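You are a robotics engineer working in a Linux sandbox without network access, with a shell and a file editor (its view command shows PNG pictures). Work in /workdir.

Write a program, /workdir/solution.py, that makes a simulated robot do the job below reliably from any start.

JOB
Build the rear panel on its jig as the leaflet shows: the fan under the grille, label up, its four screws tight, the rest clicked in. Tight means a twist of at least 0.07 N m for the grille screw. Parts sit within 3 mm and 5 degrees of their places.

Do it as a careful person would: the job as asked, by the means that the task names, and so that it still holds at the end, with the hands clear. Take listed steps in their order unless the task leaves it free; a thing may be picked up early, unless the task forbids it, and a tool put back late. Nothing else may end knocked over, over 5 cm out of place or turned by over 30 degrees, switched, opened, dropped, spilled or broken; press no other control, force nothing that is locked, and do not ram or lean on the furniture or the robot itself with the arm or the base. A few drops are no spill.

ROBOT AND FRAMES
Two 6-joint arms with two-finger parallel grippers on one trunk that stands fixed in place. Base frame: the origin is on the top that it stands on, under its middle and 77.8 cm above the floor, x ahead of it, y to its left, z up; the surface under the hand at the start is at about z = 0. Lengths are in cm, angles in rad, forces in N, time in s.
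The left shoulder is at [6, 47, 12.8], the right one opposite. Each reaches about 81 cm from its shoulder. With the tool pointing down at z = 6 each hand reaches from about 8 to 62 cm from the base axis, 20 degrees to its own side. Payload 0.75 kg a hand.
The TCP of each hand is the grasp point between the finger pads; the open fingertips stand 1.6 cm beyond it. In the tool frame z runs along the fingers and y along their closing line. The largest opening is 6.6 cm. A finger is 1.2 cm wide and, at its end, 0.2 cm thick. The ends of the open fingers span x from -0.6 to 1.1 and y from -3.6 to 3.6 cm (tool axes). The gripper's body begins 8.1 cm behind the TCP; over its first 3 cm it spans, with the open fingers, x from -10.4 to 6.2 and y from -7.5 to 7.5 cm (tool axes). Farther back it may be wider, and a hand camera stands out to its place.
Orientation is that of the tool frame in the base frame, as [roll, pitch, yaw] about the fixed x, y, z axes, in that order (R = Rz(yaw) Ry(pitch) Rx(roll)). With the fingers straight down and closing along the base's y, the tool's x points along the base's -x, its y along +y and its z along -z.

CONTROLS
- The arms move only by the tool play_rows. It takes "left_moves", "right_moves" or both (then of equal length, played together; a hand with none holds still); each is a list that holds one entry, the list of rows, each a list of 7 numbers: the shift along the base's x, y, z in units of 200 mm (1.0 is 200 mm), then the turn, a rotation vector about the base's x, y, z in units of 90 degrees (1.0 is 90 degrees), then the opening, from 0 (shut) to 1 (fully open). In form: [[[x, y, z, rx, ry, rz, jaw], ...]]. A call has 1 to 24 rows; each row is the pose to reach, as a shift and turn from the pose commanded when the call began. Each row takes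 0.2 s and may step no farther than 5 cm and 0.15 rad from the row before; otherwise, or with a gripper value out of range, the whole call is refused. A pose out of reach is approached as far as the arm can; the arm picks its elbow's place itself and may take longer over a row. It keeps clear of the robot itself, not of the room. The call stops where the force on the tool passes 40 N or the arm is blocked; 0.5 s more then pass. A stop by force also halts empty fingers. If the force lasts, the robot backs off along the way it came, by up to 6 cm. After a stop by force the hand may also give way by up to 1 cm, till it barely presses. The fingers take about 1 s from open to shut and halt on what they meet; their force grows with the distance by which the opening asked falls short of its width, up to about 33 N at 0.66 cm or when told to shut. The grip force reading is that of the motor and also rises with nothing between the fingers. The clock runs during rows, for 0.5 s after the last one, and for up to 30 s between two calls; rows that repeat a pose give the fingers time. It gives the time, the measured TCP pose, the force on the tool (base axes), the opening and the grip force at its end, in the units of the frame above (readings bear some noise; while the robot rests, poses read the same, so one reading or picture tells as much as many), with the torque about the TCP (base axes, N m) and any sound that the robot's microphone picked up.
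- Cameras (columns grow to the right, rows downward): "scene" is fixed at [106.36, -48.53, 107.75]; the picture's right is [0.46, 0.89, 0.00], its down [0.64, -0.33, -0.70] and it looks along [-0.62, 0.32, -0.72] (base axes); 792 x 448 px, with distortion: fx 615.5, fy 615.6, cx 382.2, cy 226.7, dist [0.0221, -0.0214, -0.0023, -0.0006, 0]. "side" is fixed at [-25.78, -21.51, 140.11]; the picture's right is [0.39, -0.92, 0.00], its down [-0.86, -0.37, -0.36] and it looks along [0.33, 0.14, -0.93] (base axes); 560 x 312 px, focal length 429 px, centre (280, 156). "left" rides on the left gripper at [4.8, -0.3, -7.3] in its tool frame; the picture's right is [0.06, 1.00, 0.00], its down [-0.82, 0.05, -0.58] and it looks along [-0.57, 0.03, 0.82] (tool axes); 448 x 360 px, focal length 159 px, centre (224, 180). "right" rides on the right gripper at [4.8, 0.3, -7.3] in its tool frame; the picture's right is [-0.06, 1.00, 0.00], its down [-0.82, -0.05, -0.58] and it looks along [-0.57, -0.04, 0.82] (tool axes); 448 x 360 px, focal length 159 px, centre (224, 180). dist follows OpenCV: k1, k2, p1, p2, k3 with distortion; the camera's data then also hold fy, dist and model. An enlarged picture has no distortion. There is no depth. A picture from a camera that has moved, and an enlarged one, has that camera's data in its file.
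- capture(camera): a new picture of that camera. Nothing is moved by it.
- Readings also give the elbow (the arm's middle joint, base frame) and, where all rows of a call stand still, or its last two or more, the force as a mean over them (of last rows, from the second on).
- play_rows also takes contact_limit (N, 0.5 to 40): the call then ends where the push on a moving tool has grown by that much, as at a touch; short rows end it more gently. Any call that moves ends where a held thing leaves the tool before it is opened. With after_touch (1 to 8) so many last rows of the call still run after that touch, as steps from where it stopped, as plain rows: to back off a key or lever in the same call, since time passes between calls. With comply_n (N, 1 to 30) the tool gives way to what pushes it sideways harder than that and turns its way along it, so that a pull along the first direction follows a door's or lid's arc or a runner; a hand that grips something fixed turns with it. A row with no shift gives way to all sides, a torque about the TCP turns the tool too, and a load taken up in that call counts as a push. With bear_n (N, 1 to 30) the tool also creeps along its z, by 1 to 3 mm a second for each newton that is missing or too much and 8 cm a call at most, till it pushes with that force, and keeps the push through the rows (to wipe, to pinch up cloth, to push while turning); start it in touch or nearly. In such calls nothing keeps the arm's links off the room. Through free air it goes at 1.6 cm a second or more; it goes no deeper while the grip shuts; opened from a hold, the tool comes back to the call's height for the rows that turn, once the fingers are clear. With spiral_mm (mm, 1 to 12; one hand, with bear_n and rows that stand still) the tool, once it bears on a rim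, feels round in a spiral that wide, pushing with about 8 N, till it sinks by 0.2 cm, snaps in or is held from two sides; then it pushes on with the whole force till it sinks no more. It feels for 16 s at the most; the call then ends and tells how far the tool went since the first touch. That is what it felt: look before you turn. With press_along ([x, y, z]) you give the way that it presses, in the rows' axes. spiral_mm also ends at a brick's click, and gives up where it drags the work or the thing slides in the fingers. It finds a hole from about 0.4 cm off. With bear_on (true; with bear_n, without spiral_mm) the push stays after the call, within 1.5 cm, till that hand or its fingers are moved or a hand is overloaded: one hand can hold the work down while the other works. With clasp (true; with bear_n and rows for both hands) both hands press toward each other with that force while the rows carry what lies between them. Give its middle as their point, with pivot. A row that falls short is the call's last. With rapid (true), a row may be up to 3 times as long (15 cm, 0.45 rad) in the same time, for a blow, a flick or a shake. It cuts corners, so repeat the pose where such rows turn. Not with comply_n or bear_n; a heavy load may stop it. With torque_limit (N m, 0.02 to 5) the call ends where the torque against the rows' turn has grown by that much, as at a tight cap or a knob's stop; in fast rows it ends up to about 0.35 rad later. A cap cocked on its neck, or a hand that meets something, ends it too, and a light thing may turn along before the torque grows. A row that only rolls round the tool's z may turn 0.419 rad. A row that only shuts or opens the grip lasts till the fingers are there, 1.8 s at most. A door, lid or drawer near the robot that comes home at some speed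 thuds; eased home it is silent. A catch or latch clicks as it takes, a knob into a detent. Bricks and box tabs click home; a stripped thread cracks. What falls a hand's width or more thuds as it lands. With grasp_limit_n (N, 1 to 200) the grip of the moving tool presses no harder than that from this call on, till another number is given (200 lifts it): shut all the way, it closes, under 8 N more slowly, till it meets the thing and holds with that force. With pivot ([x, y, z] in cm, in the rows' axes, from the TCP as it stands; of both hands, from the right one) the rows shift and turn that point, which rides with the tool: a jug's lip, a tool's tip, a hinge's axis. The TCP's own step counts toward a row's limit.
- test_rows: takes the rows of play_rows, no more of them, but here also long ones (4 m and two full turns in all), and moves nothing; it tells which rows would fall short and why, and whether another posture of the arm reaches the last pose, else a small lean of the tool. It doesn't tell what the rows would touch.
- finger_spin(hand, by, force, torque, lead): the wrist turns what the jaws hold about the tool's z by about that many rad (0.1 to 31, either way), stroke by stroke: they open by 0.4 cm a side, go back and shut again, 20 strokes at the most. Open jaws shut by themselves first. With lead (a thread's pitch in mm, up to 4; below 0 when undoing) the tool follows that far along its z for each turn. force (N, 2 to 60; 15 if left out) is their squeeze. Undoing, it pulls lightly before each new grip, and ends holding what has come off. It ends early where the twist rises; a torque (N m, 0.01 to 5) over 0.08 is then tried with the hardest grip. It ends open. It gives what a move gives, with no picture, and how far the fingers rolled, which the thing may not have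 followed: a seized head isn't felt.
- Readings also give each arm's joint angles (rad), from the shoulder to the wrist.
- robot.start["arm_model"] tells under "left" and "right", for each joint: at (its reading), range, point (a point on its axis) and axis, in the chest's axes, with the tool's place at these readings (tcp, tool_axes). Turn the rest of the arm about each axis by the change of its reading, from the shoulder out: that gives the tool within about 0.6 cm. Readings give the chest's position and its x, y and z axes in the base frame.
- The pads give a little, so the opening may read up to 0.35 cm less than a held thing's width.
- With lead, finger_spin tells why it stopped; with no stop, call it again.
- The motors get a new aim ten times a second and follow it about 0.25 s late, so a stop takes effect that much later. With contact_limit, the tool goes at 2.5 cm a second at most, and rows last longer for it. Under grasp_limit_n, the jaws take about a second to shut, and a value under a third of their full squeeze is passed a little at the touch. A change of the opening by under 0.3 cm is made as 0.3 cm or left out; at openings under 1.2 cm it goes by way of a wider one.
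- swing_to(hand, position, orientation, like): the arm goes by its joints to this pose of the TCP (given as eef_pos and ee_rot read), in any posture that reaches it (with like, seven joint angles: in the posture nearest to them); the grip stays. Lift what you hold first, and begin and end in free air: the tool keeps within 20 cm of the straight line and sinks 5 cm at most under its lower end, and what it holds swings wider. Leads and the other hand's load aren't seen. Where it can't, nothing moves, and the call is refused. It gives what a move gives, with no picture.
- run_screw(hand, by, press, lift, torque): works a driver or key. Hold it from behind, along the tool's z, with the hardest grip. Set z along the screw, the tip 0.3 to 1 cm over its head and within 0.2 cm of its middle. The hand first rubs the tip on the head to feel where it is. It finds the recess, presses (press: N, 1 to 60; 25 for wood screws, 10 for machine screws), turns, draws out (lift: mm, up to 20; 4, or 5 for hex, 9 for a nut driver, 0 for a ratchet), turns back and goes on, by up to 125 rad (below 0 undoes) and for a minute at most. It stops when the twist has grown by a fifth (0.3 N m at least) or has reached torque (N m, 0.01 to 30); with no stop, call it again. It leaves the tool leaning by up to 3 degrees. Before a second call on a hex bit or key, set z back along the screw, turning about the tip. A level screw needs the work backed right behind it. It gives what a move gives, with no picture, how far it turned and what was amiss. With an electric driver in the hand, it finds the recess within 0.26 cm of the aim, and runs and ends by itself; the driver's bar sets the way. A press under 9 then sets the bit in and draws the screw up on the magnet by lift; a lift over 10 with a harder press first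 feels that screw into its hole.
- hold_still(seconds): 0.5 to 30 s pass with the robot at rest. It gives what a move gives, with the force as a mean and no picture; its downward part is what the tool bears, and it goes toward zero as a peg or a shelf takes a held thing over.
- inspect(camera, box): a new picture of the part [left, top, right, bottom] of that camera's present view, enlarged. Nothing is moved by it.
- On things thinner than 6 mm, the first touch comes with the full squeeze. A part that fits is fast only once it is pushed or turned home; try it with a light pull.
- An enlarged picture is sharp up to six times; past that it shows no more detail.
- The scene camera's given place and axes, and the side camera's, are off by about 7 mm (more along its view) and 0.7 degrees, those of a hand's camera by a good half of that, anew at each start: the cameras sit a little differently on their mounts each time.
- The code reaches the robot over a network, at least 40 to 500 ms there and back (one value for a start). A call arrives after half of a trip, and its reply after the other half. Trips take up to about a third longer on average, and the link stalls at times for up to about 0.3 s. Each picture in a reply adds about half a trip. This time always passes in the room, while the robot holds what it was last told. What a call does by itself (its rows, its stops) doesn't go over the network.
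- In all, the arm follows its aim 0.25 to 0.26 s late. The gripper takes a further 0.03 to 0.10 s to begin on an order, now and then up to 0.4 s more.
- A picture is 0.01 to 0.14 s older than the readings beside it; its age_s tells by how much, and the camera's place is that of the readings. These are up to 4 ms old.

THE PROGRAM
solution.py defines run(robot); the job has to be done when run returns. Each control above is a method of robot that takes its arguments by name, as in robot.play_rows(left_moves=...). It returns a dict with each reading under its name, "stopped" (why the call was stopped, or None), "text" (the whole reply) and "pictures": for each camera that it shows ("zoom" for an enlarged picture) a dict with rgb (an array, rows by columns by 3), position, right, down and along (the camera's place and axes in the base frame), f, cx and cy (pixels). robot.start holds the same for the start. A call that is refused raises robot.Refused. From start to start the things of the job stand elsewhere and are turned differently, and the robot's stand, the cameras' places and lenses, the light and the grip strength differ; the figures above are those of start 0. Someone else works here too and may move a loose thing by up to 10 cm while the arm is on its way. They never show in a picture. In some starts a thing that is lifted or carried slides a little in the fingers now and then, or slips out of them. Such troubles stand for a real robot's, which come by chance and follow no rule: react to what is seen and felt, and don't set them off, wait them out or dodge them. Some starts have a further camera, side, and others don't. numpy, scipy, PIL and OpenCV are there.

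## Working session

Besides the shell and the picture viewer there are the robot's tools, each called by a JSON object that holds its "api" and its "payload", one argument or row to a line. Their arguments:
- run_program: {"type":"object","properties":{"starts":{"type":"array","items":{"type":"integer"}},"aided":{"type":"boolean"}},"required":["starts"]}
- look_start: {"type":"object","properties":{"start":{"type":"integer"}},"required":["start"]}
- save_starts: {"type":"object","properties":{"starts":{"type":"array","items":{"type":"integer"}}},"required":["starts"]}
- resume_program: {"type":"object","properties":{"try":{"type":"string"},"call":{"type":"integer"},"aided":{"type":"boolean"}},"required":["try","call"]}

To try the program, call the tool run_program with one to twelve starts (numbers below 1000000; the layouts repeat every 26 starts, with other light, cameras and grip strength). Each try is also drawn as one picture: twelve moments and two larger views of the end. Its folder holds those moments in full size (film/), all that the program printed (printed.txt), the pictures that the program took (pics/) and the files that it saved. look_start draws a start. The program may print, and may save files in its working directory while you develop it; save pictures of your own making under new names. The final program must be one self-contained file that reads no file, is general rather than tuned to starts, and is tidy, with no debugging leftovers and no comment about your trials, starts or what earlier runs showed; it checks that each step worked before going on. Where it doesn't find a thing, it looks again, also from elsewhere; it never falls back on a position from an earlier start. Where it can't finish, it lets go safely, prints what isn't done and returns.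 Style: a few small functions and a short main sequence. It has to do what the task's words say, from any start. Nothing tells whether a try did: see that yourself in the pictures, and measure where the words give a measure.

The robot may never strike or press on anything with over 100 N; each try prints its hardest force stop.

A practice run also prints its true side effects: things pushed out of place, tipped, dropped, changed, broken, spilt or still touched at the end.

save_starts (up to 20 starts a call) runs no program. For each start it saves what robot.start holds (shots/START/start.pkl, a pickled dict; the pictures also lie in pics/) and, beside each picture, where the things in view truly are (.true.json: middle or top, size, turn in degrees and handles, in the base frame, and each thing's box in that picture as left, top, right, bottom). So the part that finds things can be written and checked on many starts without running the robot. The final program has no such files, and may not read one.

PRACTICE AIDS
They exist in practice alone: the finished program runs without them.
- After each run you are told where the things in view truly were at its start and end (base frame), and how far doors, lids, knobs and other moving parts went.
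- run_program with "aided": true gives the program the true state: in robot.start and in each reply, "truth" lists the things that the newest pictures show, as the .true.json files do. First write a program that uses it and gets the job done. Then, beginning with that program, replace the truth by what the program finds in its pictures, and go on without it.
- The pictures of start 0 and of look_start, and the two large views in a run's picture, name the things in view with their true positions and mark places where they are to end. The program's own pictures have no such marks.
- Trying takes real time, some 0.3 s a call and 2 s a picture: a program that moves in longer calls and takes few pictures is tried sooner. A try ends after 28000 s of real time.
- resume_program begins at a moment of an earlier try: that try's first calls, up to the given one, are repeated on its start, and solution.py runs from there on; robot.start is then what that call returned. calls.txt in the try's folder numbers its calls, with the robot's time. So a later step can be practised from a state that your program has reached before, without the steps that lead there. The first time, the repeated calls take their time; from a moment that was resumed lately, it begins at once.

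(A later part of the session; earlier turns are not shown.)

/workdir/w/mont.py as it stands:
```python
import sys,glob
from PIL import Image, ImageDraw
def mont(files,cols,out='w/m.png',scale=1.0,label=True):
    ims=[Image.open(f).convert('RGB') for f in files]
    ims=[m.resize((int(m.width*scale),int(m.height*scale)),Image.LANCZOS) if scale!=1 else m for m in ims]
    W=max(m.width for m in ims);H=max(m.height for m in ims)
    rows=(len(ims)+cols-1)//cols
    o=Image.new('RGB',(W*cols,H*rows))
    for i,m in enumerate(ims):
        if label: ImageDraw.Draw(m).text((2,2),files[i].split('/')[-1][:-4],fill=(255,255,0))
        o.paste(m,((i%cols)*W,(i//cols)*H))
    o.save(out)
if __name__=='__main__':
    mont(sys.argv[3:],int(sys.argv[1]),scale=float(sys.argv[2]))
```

```bash
cd /workdir; cat src/d_arm.py; cat exp/push.py; cat build.sh
```

```text
# ---------------------------------------------------------------- the room and the arms

USUAL_LAG = np.array([[-2, -32, -11, -3, -4, -3], [2, -2, 1, 3, 4, 3]]) / 1000   # of joints going down, going up
STIFFNESS = np.array([8, 25, 35, 2, 12, 1]) * 1000                               # of the joints, in N cm per rad
BERTH = 2.5                                          # the clearance kept on the way, where there is room
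CHANCE = np.random.default_rng(0)


class Thing:
    """Something to keep clear of. In pictures it hides what its cover does."""

    def __init__(self, shape, T, cover=None):
        self.shape, self.T, self.cover = shape, T, shape.solids if cover is None else cover


def clearance(spheres, things):
    """The least gap between each set of spheres (..., n, 4) and the bench or the things."""
    centres, radii = spheres[..., :3], spheres[..., 3]
    gaps = centres[..., 2] - radii
    for thing in things:
        local = apply(inv(thing.T), centres)
        low, high = thing.shape.points.min(0), thing.shape.points.max(0)
        near = np.maximum(low - local, local - high).max(-1) - radii < np.minimum(gaps, BERTH + 0.5)
        gaps[near] = np.minimum(gaps[near], thing.shape.distance(local[near]) - radii[near])
    return gaps.min(-1)


def hand_spheres(opening, spare):
    """Spheres that cover the hand, its bulky parts with some room to spare."""
    sections = [finger_section(opening, back) for back in (0, 0.35, 0.8, 1.4, 2.2, 3.2)]
    finger = np.vstack([*sections, *((s[:2] + s[2:]) / 2 for s in sections)])
    side = np.vstack([np.c_[finger, np.zeros(len(finger))],
                      *((x, opening / 2 + 1.6, z, 1.5 + spare / 2) for x in (-1.3, 1) for z in (-3.6, -6.2)),
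                      *((x, y, z, radius + spare) for x, y, z, radius in (
                          (0, 5.2, -10.3, 3), (0, 2, -10.3, 3), (-7.6, 1.3, -11.5, 3), (4.8, 0.3, -8, 1.6)))])
    return np.vstack([side, side * (1, -1, 1, 1), (0, 0, -15, 3.5 + spare), (0, 0, -20, 4 + spare)])


class Arm:
    """One arm. Poses given to it are true ones; it allows for its calibration and its joints' friction."""

    def __init__(self, robot, side, things):
        self.robot, self.side, self.sign, self.things = robot, side, 1 if side == 'right' else -1, things
        self.errors = np.zeros(14)                   # joint zeros, sag of shoulder and elbow, camera mount
        self.lag, self.jaw, self.other, self.parked = USUAL_LAG, OPEN, None, True
        self.latched = False                         # whether a part was last heard to snap in, not to pop out
        self.load = self.held = self.pinch = None    # the part in the hand, its pose in the tool, its width
        self.source = None                           # the pose that it was picked from
        self.read(robot.start)
        self.aim = forward(self.q, self.sign)[0]
        self.mount = inv(self.aim) @ camera_pose(robot.start['pictures'][side])

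    def read(self, reply):
        turn = Rotation.from_euler('xyz', reply[self.side + '_ee_rot']).as_rotvec()
        self.q = inverse(pose(reply[self.side + '_eef_pos'], turn), self.sign)
        self.opening, self.posture = reply[self.side + '_gripper_width'], list(reply[self.side + '_joint angles'])
        self.thrust, self.twist = reply[self.side + '_ft_force'][2], reply[self.side + '_moment'][2]
        heard = str(reply.get('heard'))
        if 'snap' in heard or 'pop' in heard:
            self.latched = heard.rfind('snap') > heard.rfind('pop')

    def bend(self, q, errors):
        fore = np.sin(q[..., 1] + q[..., 2])
        loads = np.stack([np.sin(q[..., 1] + 0.2) + 0.7 * fore - 1, fore - 0.8], -1)
        return errors[:6] + (loads * errors[6:8]) @ np.eye(6)[1:3]

    def tool(self, q=None, errors=None):
        q, errors = self.q if q is None else q, self.errors if errors is None else errors
        return forward(q + self.bend(q, errors), self.sign)[0]

    def camera(self, q, errors):
        return self.tool(q, errors) @ nudge(self.mount, errors[8:])

    def joints(self, T):
        q = inverse(T, self.sign)
        return q - self.bend(q, self.errors)

    def gaps(self, q, opening, spare, skip=()):
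        """The clearance of hand, forearm and load in each posture; -1 where it is out of reach."""
        outward = 6 * np.cos(q[..., 1]) + 30 * np.sin(q[..., 1]) + FOREARM * np.sin(q[..., 1] + q[..., 2])
        reachable = ((q > JOINT_LOW) & (q < JOINT_HIGH)).all(-1) & (outward > 5)
        gaps, q = np.full(reachable.shape, -1.0), q[reachable]
        T, elbow, wrist = forward(q + self.bend(q, self.errors), self.sign)
        hand = hand_spheres(opening, spare)
        if self.load and self.load not in skip:
            hand = np.vstack([hand, np.insert(apply(self.held, self.load.kind.skin), 3, 0, 1)])
        centres = [hand[:, :3] @ T[:, :3, :3].transpose(0, 2, 1) + T[:, None, :3, 3],
                   wrist[:, None] + np.linspace(0.2, 1, 5)[:, None] * (elbow - wrist)[:, None]]
        radii = np.r_[hand[:, 3], [3.5 + spare] * 5]
        spheres = np.insert(np.concatenate(centres, 1), 3, radii, 2)
        gaps[reachable] = clearance(spheres, [t for t in self.things if t is not self.load and t not in skip])
        return gaps

    def steps(self, path, pace=1.0):
        """The path through these postures, cut into rows."""
        rows = []
        for a, b in zip(path, path[1:]):
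            poses = forward(np.linspace(a, b, 9), self.sign)[0]
            size = max(max(norm(d[:3]) / 3.8, norm(d[3:]) / 0.11) for d in map(between, poses, poses[1:]))
            rows += list(np.linspace(a, b, 2 + int(8 * size / pace))[1:])
        return np.array(rows)

    def play(self, aims, **options):
        """Sends joint aims as rows. False where the arm did not go as told."""
        for first in range(0, len(aims), 24):
            poses = forward(np.array(aims[first:first + 24]), self.sign)[0]
            rows = [[*(between(self.aim, T) / np.repeat([20, np.pi / 2], 3)).tolist(), self.jaw / OPEN] for T in poses]
            reply = self.robot.play_rows(**{self.side + '_moves': [rows]}, **options)
            self.read(reply)
            now = forward(self.q, self.sign)[0]
            astray = norm(between(poses[-1], now) * np.repeat([1, 25], 3)) > 9
            halted = reply['stopped'] or astray or 'out of reach' in reply['text'] or 'bear_n' in options
            self.aim = now if halted else poses[-1]
            if halted:
                self.resync()
            if self.load:
                self.load.T = self.tool() @ self.held
                if self.opening < SHUT:
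                    part, self.load = self.load, None
                    raise Lost(part)
            if halted:
                return False
        return True

    def resync(self):
        """Commands the arm afresh to stay where it is, so that the commanded pose is known."""
        aim = forward(self.q + self.lag.mean(0), self.sign)[0]
        orientation = Rotation.from_matrix(aim[:3, :3]).as_euler('xyz').tolist()
        with suppress(self.robot.Refused):
            self.read(self.robot.swing_to(hand=self.side, position=aim[:3, 3].tolist(), orientation=orientation, like=self.posture))
            self.aim = aim

    def follow(self, path, pace=1.0, learn=True, **options):
        """Goes through the postures, each joint led by its lag, and learns the lags from where it ends."""
        rows = self.steps([self.q, *path], pace)
        moves = np.diff(rows, axis=0, prepend=[self.q])
        ways = np.sign(moves) * (abs(moves) > 3e-4)
        aims = rows + self.lag.mean(0) + ways * np.diff(self.lag, axis=0) / 2
        first = inverse(self.aim, self.sign)
        aims = self.steps([first, (first + aims[0]) / 2, *aims, aims[-1]], 1.25)
        far = abs(rows[-1] - self.q).max() > 0.15
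        done = self.play(aims, **options)
        if done and learn:
            used = np.array([ways[-1] < 0, ways[-1] > 0])
            change = np.clip(rows[-1] - self.q, -0.015, 0.015) * (0.45 * used + (0.3 if far else 0.15) * used[::-1])
            self.lag = USUAL_LAG + np.clip(self.lag + change - USUAL_LAG, -0.025, 0.025)
        return done

    def slide(self, T, pace=0.5, **options):
        """Moves the tool in a straight line."""
        now = self.tool()
        step = between(now, T)
        shares = np.linspace(0, 1, 2 + int(norm(step[:3]) / 1.8))[1:]
        return self.follow(self.joints(np.array([nudge(now, step * share) for share in shares])), pace, **options)

    def settle(self, T, tolerance=0.05, point=TIP, height=1.0):
        """Corrects till that point of the tool is where T has it, stirring as few joints as will do.

        height is how much a miss upward or downward counts.
        """
        weights, free = np.array([1, 1, height, 6, 6, 6]), True
        for left in range(10, -1, -1):
            now, *stirred = self.tool(self.q + 1e-3 * np.eye(7, 6, -1)) @ pose(point)
            miss = between(now, T @ pose(point)) * weights
            if not (left and free) or norm(miss[:3]) < tolerance and norm(miss[3:]) < 0.08:
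                break
            slopes = 1e3 * np.array([between(now, other) * weights for other in stirred]).T
            choices = [slopes * used for used in product((0, 1), repeat=6) if any(used)]
            best = min(choices, key=lambda J: norm(J @ np.linalg.pinv(J) @ miss - miss) ** 2 + norm(0.0012 * J) ** 2)
            free = self.slide(T) if norm(miss) > 0.5 else self.follow([self.q + np.linalg.pinv(best) @ miss])
        if norm(miss) > 0.6:
            raise Trouble('the %s hand does not get to its place' % self.side)

    def alight(self, T, point, tolerance, beyond):
        """Settles just above T, then comes down, and so far beyond, by the shoulder alone, which keeps the course."""
        self.settle(self.tool(self.dipped(self.joints(T), -0.35)), tolerance, point, 0.4)
        self.follow([self.dipped(self.q, apply(self.tool() - T, point)[2] + beyond)], learn=False)
        short = apply(self.tool() - T, point)[2]
        if short > 0.1:
            self.play([self.dipped(inverse(self.aim, self.sign), short)] * 3)

    def press(self, q, point, force):
        """Aims beyond this posture so far that, held there, that point of the tool presses straight down."""
        heights = (self.tool(q + 1e-3 * np.eye(7, 6, -1)) @ pose(point))[:, 2, 3]
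        aim = q + self.lag.mean(0) - force * 1e3 * (heights[1:] - heights[0]) / STIFFNESS
        return self.play([*self.steps([inverse(self.aim, self.sign), aim], 0.15), aim])

    def relax(self):
        """Stops pressing."""
        self.play(self.steps([inverse(self.aim, self.sign), self.q + self.lag.mean(0)], 0.5))

    def dipped(self, q, depth):
        """The posture in which the shoulder alone has lowered the tool by depth."""
        return q + depth / norm((self.tool(q)[:3, 3] - shoulder(self.sign))[:2]) * np.eye(6)[1]

    def route(self, goal):
        """Postures by which the arm gets to goal, keeping clear of everything."""
        ends = np.clip([self.q, goal], JOINT_LOW + 1e-3, JOINT_HIGH - 1e-3)
        tools, room = self.tool(ends), self.gaps(ends, self.jaw, 0.5) - 0.3

        def clear(a, b):
            rows = self.steps([a, b], 0.5)
            away = norm((self.tool(rows)[:, None, :3, 3] - tools[:, :3, 3]) * (1, 1, 0.15), axis=2)
            return (self.gaps(rows, self.jaw, 0.5) > np.minimum((room + 0.15 * away).min(1), BERTH)).all()

        vias = [ends[1], *(self.joints(raised(T, height)) for height in (5, 10, 16) for T in tools)]
        vias += list(np.tile(ends, (200, 1)) + CHANCE.normal((0, -0.25, 0, 0, 0, 0), (0.3, 0.3, 0.4, 0.4, 0.4, 0.9), (400, 6)))
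        trees = [[ends[0]]], [[goal]]
        for via in vias:
            paths = [min(tree, key=lambda path: norm(path[-1] - via)) for tree in trees]
            free = [clear(path[-1], via) for path in paths]
            if all(free):
                return shortened([*paths[0], via, *paths[1][::-1]], clear)[1:]
            for tree, path in compress(zip(trees, paths), free):
                tree.append([*path, via])
        raise Trouble('no clear way for the %s arm' % self.side)

    def travel(self, T):
        if not self.other.parked:
            park(self.other)
        self.parked = False
        for _ in range(3):
            if self.follow(self.route(self.joints(T)), 0.7 if self.load else 1.0):
                return
        raise Trouble('the %s arm cannot get there' % self.side)

    def grip(self, opening, **options):
        self.jaw = min(opening, OPEN)
        self.play([self.q + self.lag.mean(0)] * 3, **options)

    def look(self, point=None, size=None):
        """A view from the hand camera; with a point, enlarged to show so many cm round it."""
        if point is None:
            picture = self.robot.capture(camera=self.side)['pictures'][self.side]
        else:
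            local = apply(inv(self.camera(self.q, self.errors)), point)
            half = np.array([224, 180]) * np.clip(size / 2 * 159 / 180 / local[2], 1 / 6, 1)
            middle = np.clip(local[:2] / local[2] * 159 + (224, 180), half, (448, 360) - half)
            frame = np.r_[middle - half, middle + half].round().astype(int).tolist()
            picture = self.robot.inspect(camera=self.side, box=frame)['pictures']['zoom']
        return View(picture, self.camera(self.q, self.errors), [(fingers(self.opening, 0, 5.9, 9), self.tool())])


def shortened(path, clear):
    """The path without the postures that it can do without."""
    if len(path) < 3:
        return path
    last = next((i for i in range(len(path) - 1, 1, -1) if clear(path[0], path[i])), 1)
    return [path[0], *shortened(path[last:], clear)]


def camera_pose(picture):
    axes = np.array([picture['right'], picture['down'], picture['along']]).T
    return pose(picture['position'], Rotation.from_matrix(axes).as_rotvec())


def sight(point, bearing, slant, distance):
    """The tool pose from which the camera sees a point just clear of the fingertips.

    The line of sight has that bearing and slants so many degrees from the vertical.
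    """
    line = pose(point) @ spin(Z, bearing) @ spin(Y, -slant) @ pose(distance * Z)
    return line @ spin(Y, 15) @ DOWN @ pose((-4.8, 0, 7.3))


def view_from(arm, poses, point=None, size=None, costs=0):
    """Looks at a point from the handiest of these poses; None if none is free."""
    q = arm.joints(np.array(poses))
    costs = np.where(arm.gaps(q, OPEN, 0.5) > 1.5, costs + 0.3 * abs(q - arm.q).max(1), np.inf)
    for best in np.argsort(costs)[:3]:
        try:
            if np.isfinite(costs[best]):
                arm.travel(poses[best])
                if arm.jaw < OPEN:
                    arm.grip(OPEN)
                return arm.look(point, size)
        except Trouble:
            continue
    return None


def park(arm):
    arm.jaw = arm.jaw if arm.load else OPEN
    arm.travel(pose((28, -47 * arm.sign, 31)) @ DOWN)
    arm.resync()
    arm.parked = True
def try_push(arms, things, part):
    r = best_push(arms, part)
    if not r: return say('no push', part.kind.name, part.middle())
    before = part.middle()
    try: push(part, *r)
    except Lost as e:
        things.remove(part); n = len(things); search(arms, things, part.T, [part.kind]); new = things[-1] if len(things) > n else None
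        say(part.kind.name, before.round(1), str(e)[-12:], 'way', r[2][:2].round(1), 'moved', new and (new.middle() - before).round(1), 'plan', new and bool(_plan(arms, new, DEV['mounted'] @ new.kind.seats[0], True, 0)))
    except Trouble as e: say(part.kind.name, e); free_hands(arms)
_hold_at = hold_at
_fit_in2 = fit_in
def fit_in(arm, seat):
    if arm.load.kind is PANELS and DEV.get('drop'):
        f = DEV['drop'].pop(); part = arm.load; T = part.T.copy()
        goal = raised(nudge(T, f * between(T, seat) * (1, 1, 0, 1, 1, 1)), 6 - T[2, 3]); arm.travel(goal @ inv(arm.held)); arm.load = None; arm.grip(gape(arm.pinch)); arm.grip(0)
        part.T = pose(CHANCE.normal(0, 1.2, 3) * (1, .4, 0)) @ part.T; say('DROPPED', f); raise Lost(part)
    _fit_in2(arm, seat)
_build2 = build
def build(arms, things, mounted):
    DEV['mounted'] = mounted
    hemmed = [p for k in KINDS[2:] for p in loose(things, k) if not _plan(arms, p, mounted @ k.seats[0], True, 0)]
    if hemmed:
        for p in hemmed: try_push(arms, things, p)
        for k in [KINDS[2 + (int(abs(arms[0].errors[0]) * 1e5) + i) % 6] for i in (0, 3)]: try_push(arms, things, loose(things, k)[0])
        return
    g = loose(things, GROMMETS)[0]; arm, grip, g.T, target, final = _plan(arms, g, mounted @ GROMMETS.seats[0], True, 0)
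    pick(g, arm, GROMMETS.grips[grip], GROMMETS.widths[grip])
    other = min([p for k in KINDS[2:] for p in loose(things, k) if p is not g], key=lambda p: norm(p.middle() - g.middle())); things.remove(other)
    try: arm.travel(raised(pose((other.middle() - g.middle()) * (1, 1, 0) + (1, 0, 0)) @ arm.source, HOVER + 1) @ inv(arm.held)); check_vacant(arm, pose((other.middle() - g.middle()) * (1, 1, 0)) @ g.T); say('NOT NOTICED', other.kind.name)
    except Trouble as e: say(other.kind.name, e)
    things.append(other); put_aside(arm)
    DEV['drop'] = [.15 + .7 * (abs(arms[0].errors[0]) * 1e4 % 1)]; DEV['until'] = 'screw'; _build2(arms, things, mounted)
def experiment(robot): DEV['limit'] = 5; _run(robot)
#!/bin/bash
# build.sh [experiment.py]: with an experiment adds the dev harness; without makes the final file
cd /workdir
if [ -n "$1" ]; then cat src/[a-z]_*.py w/harness.py w/trace.py $1 > solution.py; else cat src/[a-z]_*.py > solution.py; fi
python -m py_compile solution.py && wc -l solution.py
```

```bash
cd /workdir; sed -n 155,175p runs/084_start1/dev.txt | cut -c1-220; ls runs/084_start1/ | head -30; ls runs/084_start1/dbg | grep -i vac; cat exp/full.py; cat w/pick.py
```

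```text
[128] fit inlet share 0.99 moved [-0.    0.    0.16  0.02 -0.01 -0.02] at [29.44 48.03  0.16]
[128] identify 0.99 ('inlet', array([29.44, 48.03,  1.41]), array([-0., -0.,  1.])) area 17603
[129] play_rows left {'left_moves': 7} t 311.3 [46.05, 55.53, 9.82] F [-11.2, -1.1, -2.6] w 6.54 0.1  
[129]    follow want [-217, 422, -576, -49, 126, -224] miss [6, -3, 0, 0, 2, 3] aim-q [1, -3, -12, -4, 9, 1] tip miss [ 0.02 -0.22  0.13]
[130] fit slot_blank share 0.97 moved [-0.01 -0.01  0.15 -0.16 -0.09 -2.15] at [43.09 56.39  0.15]
[130] identify 0.98 ('slot blank', array([43.09, 56.39,  1.  ]), array([-0.,  0.,  1.])) area 14050
[131] play_rows left {'left_moves': 9} t 314.9 [39.65, 32.58, 9.44] F [10.4, -3.9, -1.4] w 6.54 0.0  
[131]    follow want [556, -92, 135, 132, 5, 525] miss [0, -10, -3, 1, -6, 1] aim-q [3, -38, 3, 4, 2, 4] tip miss [ 0.24 -0.13  0.39]
[132] fit slot_blank share 0.95 moved [ 0.01 -0.05  0.07 -0.08 -0.26  4.56] at [36.98 33.89  0.07]
[132] identify 0.97 ('slot blank', array([36.97, 33.89,  0.92]), array([-0.,  0.,  1.])) area 14400
[133] play_rows left {'left_moves': 5} t 317.8 [48.35, 36.62, 12.81] F [-11.7, 2.3, -2.7] w 6.54 0.2  
[133]    follow want [-153, 178, -396, -38, 191, -156] miss [-1, -5, 9, 1, -8, 3] aim-q [-3, -9, -4, -2, -3, 2] tip miss [-0.05  0.04 -0.05]
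[134] fit port_blank share 0.96 moved [ 0.01 -0.02  0.17  0.04 -0.18 -0.06] at [45.27 38.23  0.17]
[134] identify 0.97 ('port blank', array([45.26, 38.23,  1.02]), array([-0., -0.,  1.])) area 21014
[135] play_rows left {'left_moves': 13} t 322.3 [33.99, 3.26, 10.82] F [-11.2, 17.4, -4.1] w 6.54 0.0  
[135]    follow want [684, 372, -588, 180, 195, 706] miss [-1, -4, 11, -2, -8, -1] aim-q [2, -11, 2, 1, -6, 3] tip miss [ 0.05  0.07 -0.12]
[136] identify 0.87 ('screw', array([31.31,  5.01,  1.38]), array([0.96, 0.1 , 0.26])) area 2351
[137] play_rows left {'left_moves': 20} t 328.1 [28.4, 47.3, 30.95] F [6.7, -0.7, 6.7] w 6.54 0.1  
[137]    follow want [-958, -1249, 1032, -116, -20, -455] miss [-6, 13, -6, 2, 2, -9] aim-q [-8, -22, 5, -2, -7, -9] tip miss [ 0.24  0.09 -0.11]
[138] swing_to left {'hand': 'left', 'position': [28.17, 47.36, 31.3], 'orientation': [3.11, 0.05, -3.13], 'like': [0.02, -0.43, 0.0, 1.72, -0.04, 1.82, 0.02]} t 329.3 [28.41, 47.31, 30.93] F [4.9, -1.3, 5.1] w 6.54 0.1 
[139] play_rows right {'right_moves': 23} t 334.9 [14.47, -6.2, 9.47] F [1.3, 1.8, 2.8] w 6.6 0.1  
calls.txt
ck_clearthejig.pkl
ck_end.pkl
ck_fan1.pkl
ck_panel1.pkl
ck_screw1.pkl
dbg
dev.txt
film
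film.png
fits.pkl
pics
printed.txt
replies.pkl
solution.py
views.pkl
0163_018_vacant.jpg
0165_019_vacant.jpg
0188_023_vacant.jpg
def experiment(robot): _run(robot)
# pick.py COLS SCALE run:call ... -> montage of dbg pictures at these calls
import sys,glob,cv2,numpy as np
from PIL import Image
cols,k=int(sys.argv[1]),float(sys.argv[2]);F=[]
for a in sys.argv[3:]:
    r,c=a.split(':')
    for cc in c.split(','):
        lo,hi=(cc.split('-')*2)[:2]
        F+=[f for f in sorted(glob.glob(f'/workdir/runs/{r}/dbg/*.jpg')) if int(lo)<=int(f.split('/')[-1][:4])<=int(hi)]
ims=[cv2.resize(np.array(Image.open(f)),None,fx=k,fy=k,interpolation=cv2.INTER_AREA) for f in F[:40]]
H=max(i.shape[0] for i in ims);W=max(i.shape[1] for i in ims);o=np.zeros((H*((len(ims)+cols-1)//cols),W*cols,3),np.uint8)
for j,i in enumerate(ims):o[j//cols*H:j//cols*H+i.shape[0],j%cols*W:j%cols*W+i.shape[1]]=i
Image.fromarray(o).save('/workdir/w/m.png');print(len(F))
```

```bash
cd /workdir; python w/mont.py 4 0.8 runs/084_start1/dbg/*vacant.jpg runs/084_start4/dbg/*vacant.jpg runs/084_start7/dbg/*vacant.jpg; grep -n "vacant" w/trace.py w/harness.py; cat w/trace.py
```

```text
w/trace.py:96:_check_vacant = check_vacant
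w/trace.py:97:def check_vacant(arm, T):
w/trace.py:98:    try: _check_vacant(arm, T)
w/trace.py:103:        view.rgb = view.rgb.copy(); view.rgb[(cv2.dilate(bench, np.ones((3, 3))) - bench) > 0] = (0, 255, 255); view.rgb[(bench & view.foreign()) > 0] = (255, 0, 255); draw(view, [], 'vacant')

# ---- dev tracing of the handling
def true_near(part):
    ts = [t for t in DEV['truth'] if NAMES.get(t['name']) == part.kind.name and 'yaw' in t]
    t = min(ts, key=lambda t: norm(t['centre'] - part.middle()), default=None)
    return t and (t['centre'], t['yaw'], t['tilt'])
_plan = plan
def plan(arms, part, goal, direct, doubt):
    t0 = time.process_time(); r = _plan(arms, part, goal, direct, doubt)
    if not r: dlog('PLAN none', part.kind.name, part.middle()); DEV.pop('grip', 0); return r
    arm, g, a, b, final = r; G = part.kind.grips[g]
    lean = lambda T: np.degrees(np.arccos(-(T @ G)[2, 2]))
    dlog('PLAN', part.kind.name, arm.side, 'from', part.middle().round(1), 'to', b[:3, 3].round(1), 'z %.2f' % b[2, 2], 'final', final, 'lean %.0f %.0f' % (lean(a), lean(b)), 'w', part.kind.widths[g], '%.1f s' % (time.process_time() - t0)); DEV['grip'] = G
    return r
_gauge = gauge
def gauge(arm):
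    h = arm.held; _gauge(arm); d = deg(between(arm.tool() @ h, arm.tool() @ arm.held))
    dlog('GAUGE', arm.load.kind.name, 'change', d, 'vs nominal', deg(between(inv(DEV['grip']), arm.held)) if 'grip' in DEV else '', 'w', arm.opening, 'depth %.2f' % apply(inv(arm.camera(arm.q, arm.errors)), arm.load.middle())[2])
_fit_in = fit_in
def fit_in(arm, seat):
    part = arm.load; _fit_in(arm, seat); dlog('FITTED', part.kind.name, part.middle(), true_near(part))
def wrap(name):
    f = globals()[name]
    def g(arm, seat):
        r = f(arm, seat); dlog('ENTER', name, r, deg(between(seat, arm.tool() @ arm.held)), force(arm), arm.latched); return r
    globals()[name] = g
for n in ('lay_in', 'click_in', 'stand_in'): wrap(n)
_thumb = thumb
def thumb(arm, seat): dlog('THUMB'); return _thumb(arm, seat)
_makeshift = makeshift
def makeshift(arms, part):
    r = _makeshift(arms, part)
    if not r: dlog('PLAN no makeshift'); return r
    arm, g, w = r; T = part.T @ g
    dlog('PLAN makeshift', arm.side, 'w', w, 'lean %.0f' % np.degrees(np.arccos(-T[2, 2])), 'room %.2f' % arm.gaps(arm.joints(raised(T, .3))[None], gape(w), .4, [part])[0]); return arm, g, w
_print = print
def print(*a, **k):
    if k.get('file') is None and not str(a[0]).startswith('['): dlog('PRINT', *a); DEV['troubles'] = DEV.get('troubles', 0) + 1; a = ('[%d]' % DEV['calls'], *a)
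    _print(*a, **k)
_in_seat = in_seat
def in_seat(arm, part, seat):
    T = _in_seat(arm, part, seat); dlog('SEATED', part.kind.name, T is not None and deg(between(seat, T)), true_near(part)); return T
_stroke = stroke
def stroke(arm, screw, hold, angle, force):
    r = _stroke(arm, screw, hold, angle, force); p = DEV['replies'][-2]
    dlog('STROKE', force, '%.2f' % r, 'turned %.2f' % screw.turned, 'w', p[arm.side + '_gripper_width'], 'M', p[arm.side + '_moment'][2], 'Fz', p[arm.side + '_ft_force'][2])
    return r
class Enough(Exception): pass
_pending = pending
def pending(things, mounted):
    for s in _pending(things, mounted):
        if s[0] != DEV.get('step') and 'arms' in DEV:
            if not any(a.load for a in DEV['arms']): save(s[0].replace('fit ', '').replace('tighten screw', 't').replace(' ', ''), DEV['arms'], things)
            dlog('STEP', s[0]); DEV['step'] = s[0]
            if DEV.get('verbose'): say('STEP', s[0])
            if DEV.get('until') and DEV['until'] in s[0]: raise Enough
        DEV['seen'] = DEV.get('seen', []) + [s[0]]
        if DEV.get('troubles', 0) > DEV.get('limit', 7) and 'arms' in DEV: raise Enough
        yield s
_build = build
def build(arms, things, mounted):
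    DEV['arms'] = arms; DEV['tag'] = 'work'
    try: _build(arms, things, mounted)
    finally: DEV.pop('arms'); save('end', arms, things)
def go(robot, run, tag, until=None):
    arms, things, jig = restore(robot, run, tag); DEV['until'] = until
    try: build(arms, things, raised(jig.T, PANEL_LEVEL)); withdraw(arms)
    except Enough: pass
    say('undone', [s[0] for s in _pending(things, raised(jig.T, PANEL_LEVEL))][:3])
_rummage = rummage
def rummage(arms, things, kind, last):
    global seek
    fits = []; old = seek; t0 = time.process_time()
    def spy(view, *a):
        f = _seek(view, *a); fits.append((view, f)); return f
    seek = spy; n = len(things)
    try: _rummage(arms, things, kind, last)
    finally: seek = old
    if len(fits) > 400:
        pairs = sorted(zip(fits[400::2], fits[401::2]), key=lambda p: -min(p[0][1].share, p[1][1].share)); top = []
        for (v, f), (w, g) in pairs:
            if all(norm(apply(f.T, kind.shape.middle) - apply(h.T, kind.shape.middle)) > .8 or norm(between(f.T, h.T)[3:]) > 1 for h, _ in top): top.append((f, g))
        dlog('RUMMAGE', kind.name, len(things) > n, [('%.2f %.2f' % (f.share, g.share), apply(f.T, kind.shape.middle).round(1).tolist()) for f, g in top[:2]], true_near(Part(kind, top[0][0].T)), '%.0f s' % (time.process_time() - t0))
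        draw(v, [(kind.shape, top[0][0].T)], 'rummage %.2f' % top[0][0].share); draw(w, [(kind.shape, top[0][1].T)], 'rummage %.2f' % top[0][1].share)
_alight = Arm.alight
def _alight2(s, T, point, tolerance, beyond):
    _alight(s, T, point, tolerance, beyond)
    if beyond == SCREWS.entry: dlog('PECK')
Arm.alight = _alight2
_best_push = best_push
def best_push(arms, part):
    t0 = time.process_time(); r = _best_push(arms, part)
    if not r: dlog('PLAN no push'); return r
    arm, g, way = r; T = part.T @ g
    dlog('PLAN push', part.kind.name, arm.side, 'tip', apply(T, TIP) - part.middle(), 'way', way, 'lean %.0f' % np.degrees(np.arccos(-T[2, 2])), 'room %.2f' % arm.gaps(arm.joints(raised(T, .3))[None], 0, .4)[0], '%.0f s' % (time.process_time() - t0)); return r
_check_vacant = check_vacant
def check_vacant(arm, T):
    try: _check_vacant(arm, T)
    finally:
        v = DEV['views'][-1]; view = View(v, v['T'], [(fingers(v['w'], 0, 5.9, 9), v['tool'])]); shape = arm.load.shape
        bench = view.silhouette([ring(2 * shape.radius + 2, 0.4)], pose(apply(T, shape.middle) * (1, 1, 0))) & open_pixels(view, arm.things, 11)
        dlog('VACANT', arm.load.kind.name, bench.sum(), (bench & view.foreign()).sum())
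        view.rgb = view.rgb.copy(); view.rgb[(cv2.dilate(bench, np.ones((3, 3))) - bench) > 0] = (0, 255, 255); view.rgb[(bench & view.foreign()) > 0] = (255, 0, 255); draw(view, [], 'vacant')
```

View /workdir/w/m.png

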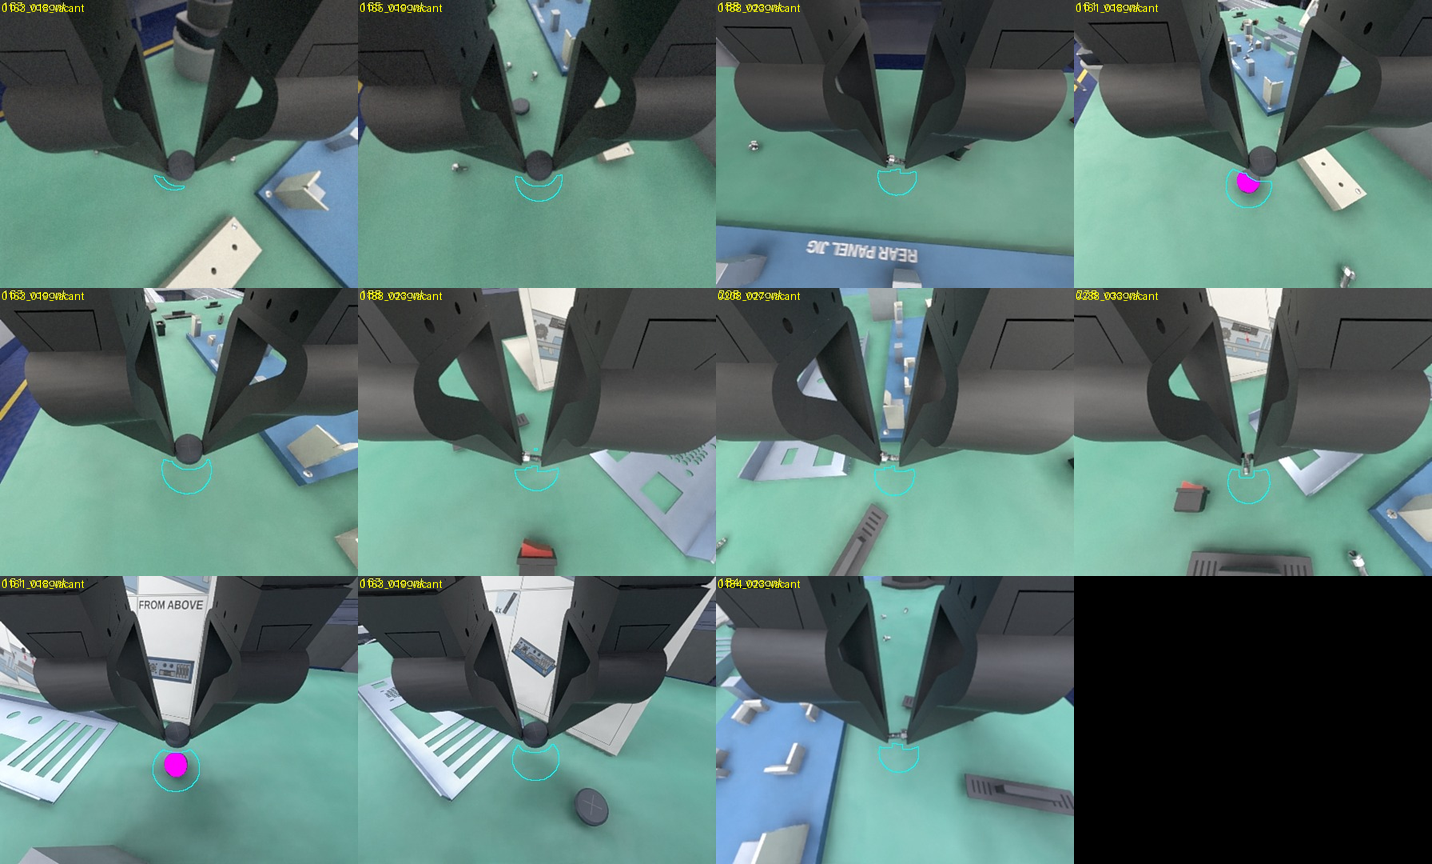

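```bash
cd /workdir; cat runs/084_start13/printed.txt | cut -c1-200; grep -n "PLAN push" runs/084_start13/dev.txt | cut -c1-200; n=$(grep -n "PLAN push" runs/084_start13/dev.txt | head -1 | cut -d: -f1); sed -n "$n,$((n+32))p" runs/084_start13/dev.txt | cut -c1-200
```

```text
[181] screw [ 24.7 -21.4   1.4] nto the open way [-3.5 -2. ] moved [-0.1 -0.2  0. ] plan False
[197] slot blank [ 5.7 18.3  0.9] nto the open way [0. 4.] moved [-0.3  3.3  0. ] plan False
[211] slot blank [27.8 20.   0.7] nto the open way [-1.   3.9] moved [-1.4  2.8  0. ] plan False
[229] slot blank [37.7 15.3  0.7] nto the open way [-3.5 -2. ] moved [-2. -2.  0.] plan False
[245] slot blank [ 8.8 -0.9  0.9] nto the open way [1.  3.9] moved [ 0.4  3.4 -0.1] plan True
[261] screw [ 11.9 -14.5   0.4] nto the open way [-3.9 -1. ] moved [-3.1 -0.5  0. ] plan True
[283] port blank [49.4 26.8  0.6] nto the open way [3.9 1. ] moved [3.5 1.1 0.1] plan True
[287] Not done: clear the jig, fit fan 1, fit panel 1, fit screw 1, fit screw 2, fit screw 3, fit screw 4, tighten screw 1, tighten screw 2, tighten screw 3, tighten screw 4, fit rocker 1, fit inlet 1
[287] real 656 s, 287 calls
195:[151] PLAN push screw left tip [0.39 0.52 0.01] way [-3.46 -2.    0.  ] lean 36 room 0.35 11 s
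247:[181] PLAN push slot blank left tip [ 0.   -1.8  -0.75] way [0. 4. 0.] lean 0 room 0.42 32 s
276:[197] PLAN push slot blank left tip [ 0.62 -2.32 -0.75] way [-1.04  3.86  0.  ] lean 0 room 0.27 26 s
301:[211] PLAN push slot blank left tip [ 1.56  0.9  -0.4 ] way [-3.46 -2.    0.  ] lean 45 room 0.25 27 s
333:[229] PLAN push slot blank left tip [-1.24 -4.64 -0.63] way [1.04 3.86 0.  ] lean 15 room 0.40 35 s
361:[245] PLAN push screw right tip [ 1.45  0.39 -0.28] way [-3.86 -1.04  0.  ] lean 0 room 0.39 9 s
389:[261] PLAN push port blank left tip [-2.32 -0.62 -0.76] way [3.86 1.04 0.  ] lean 0 room 0.17 32 s
[151] PLAN push screw left tip [0.39 0.52 0.01] way [-3.46 -2.    0.  ] lean 36 room 0.35 11 s
[152] play_rows right {'right_moves': 24} t 360.4 [29.29, -29.71, 28.1] F [1.1, 0.4, -4.3] w 6.55 0.0  
[153] play_rows right {'right_moves': 17} t 364.6 [27.53, -47.31, 30.93] F [6.9, 0.2, 6.9] w 6.55 0.0  
[153]    follow want [-1804, -463, -273, 288, 789, 1728] miss [2, 6, -2, -3, 0, 3] aim-q [0, -21, 0, -2, -4, 4] tip miss [ 0.14 -0.02 -0.08]
[154] swing_to right {'hand': 'right', 'position': [27.36, -47.34, 31.38], 'orientation': [-3.12, 0.02, 3.13], 'like': [0.0, -0.44, 0.0, 1.72, -0.02, 1.85, 0.01]} t 365.5 [27.52, -47.31, 30.92] F [-0.
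[155] play_rows left {'left_moves': 24} t 371.2 [37.02, -6.83, 15.45] F [-9.2, 11.9, -3.2] w 0.0 25.7  
[156] play_rows left {'left_moves': 6} t 373.1 [25.61, -18.18, 6.69] F [-6.5, 15.3, -0.1] w 0.0 25.2  
[156]    follow want [1225, 1368, -906, 273, -1008, 144] miss [-4, 13, -19, 4, 7, -7] aim-q [-2, 5, -35, 8, 3, -5] tip miss [ 0.28 -0.12 -0.16]
[157] fit screw share 0.86 moved [-0.3   0.08  0.03  0.02  1.09  1.81] at [ 25.03 -21.19   1.22]
[158] play_rows left {'left_moves': 3} t 374.9 [25.65, -19.08, 5.23] F [-6.6, 19.3, 0.0] w 0.0 24.8  
[158]    follow want [6, 60, -71, -9, 7, 48] miss [1, -2, 2, 0, -1, 6] aim-q [1, -5, -21, -2, 3, 4] tip miss [-0.06 -0.02  0.1 ]
[159] play_rows left {'left_moves': 3} t 376.3 [25.65, -19.28, 5.85] F [-8.0, 17.6, -1.3] w 0.0 25.6  
[159]    follow want [0, 0, -3, 3, 4, 3] miss [1, -1, 17, -1, -8, -1] aim-q [-1, -16, -6, 5, -5, 0] tip miss [-0.06  0.19 -0.51]
[160] play_rows left {'left_moves': 3} t 377.6 [25.69, -19.1, 5.18] F [6.1, -11.8, 1.1] w 0.0 24.9  
[160]    follow want [2, -4, 21, -5, -13, 2] miss [1, -7, 11, 2, -8, -1] aim-q [2, -34, 10, 0, -10, 0] tip miss [-0.11 -0.01  0.15]
[161] play_rows left {'left_moves': 3} t 379.0 [25.66, -19.08, 5.16] F [-4.9, 12.9, -1.5] w 0.0 25.3  
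[161]    follow want [0, 0, -5, 5, 7, -2] miss [0, 2, -9, 4, 9, -1] aim-q [-2, -16, -23, 10, 8, -7] tip miss [-0.07 -0.04  0.17]
[162] play_rows left {'left_moves': 3} t 380.4 [25.59, -19.19, 5.69] F [-6.6, 17.4, -0.8] w 0.0 25.4  
[162]    follow want [0, 0, -5, 4, 6, 0] miss [0, 2, 6, -1, -4, 0] aim-q [-1, -15, -12, 7, -1, -3] tip miss [-0.01  0.08 -0.35]
[163] play_rows left {'left_moves': 3} t 381.8 [25.6, -19.14, 5.26] F [3.9, -7.4, 2.8] w 0.0 25.9  
[163]    follow want [0, 0, 10, 0, -8, -2] miss [0, -4, 6, 0, -3, 1] aim-q [-1, -21, 9, 4, -8, -5] tip miss [-0.    0.03  0.08]
[164] play_rows left {'left_moves': 4} t 383.3 [25.66, -19.94, 4.07] F [-8.1, 20.2, -0.1] w 0.0 25.0  
[164]    follow want [6, 56, -78, -12, 15, 18] miss [1, -3, -3, -2, 4, 5] aim-q [3, -8, -17, -2, 4, 5] tip miss [-0.08 -0.04  0.29]
[165] play_rows left {'left_moves': 3} t 384.6 [25.67, -20.07, 4.07] F [7.2, -17.1, 2.9] w 0.0 25.1  
[165]    follow want [0, -4, 0, 6, -2, -2] miss [1, -6, 2, -3, 5, 1] aim-q [0, -36, -2, 5, -2, -5] tip miss [-0.04  0.05  0.29]
[166] play_rows left {'left_moves': 3} t 386.0 [25.69, -20.05, 4.07] F [6.4, -17.9, -0.6] w 0.0 25.5  
[166]    follow want [0, -5, 0, 0, 6, 0] miss [0, -2, -6, 1, 11, -3] aim-q [-1, -35, -10, 3, 12, -5] tip miss [-0.06  0.03  0.29]
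[167] play_rows left {'left_moves': 3} t 387.4 [25.53, -19.97, 4.51] F [-7.8, 16.7, -1.1] w 0.0 25.5  
[167]    follow want [0, 0, -11, 0, 15, -3] miss [-1, 4, -3, 0, -4, 1] aim-q [-2, -15, -17, 3, 2, -5] tip miss [ 0.07 -0.07 -0.15]
[168] play_rows left {'left_moves': 3} t 388.7 [25.58, -19.95, 4.07] F [6.4, -14.5, 7.8] w 0.0 25.4  
[168]    follow want [0, 0, 7, 0, -13, 0] miss [1, 1, -12, -7, 8, 7] aim-q [0, -19, -7, -5, 5, 5] tip miss [ 0.05 -0.08  0.29]
[169] play_rows left {'left_moves': 3} t 390.1 [25.68, -20.09, 5.11] F [-8.3, 19.3, -1.4] w 0.0 25.3  
[169]    follow want [0, 0, -9, -4, 6, 5] miss [0, 4, 15, 4, -13, -4] aim-q [-1, -16, -2, 4, -8, -4] tip miss [-0.08  0.09 -0.75]
```

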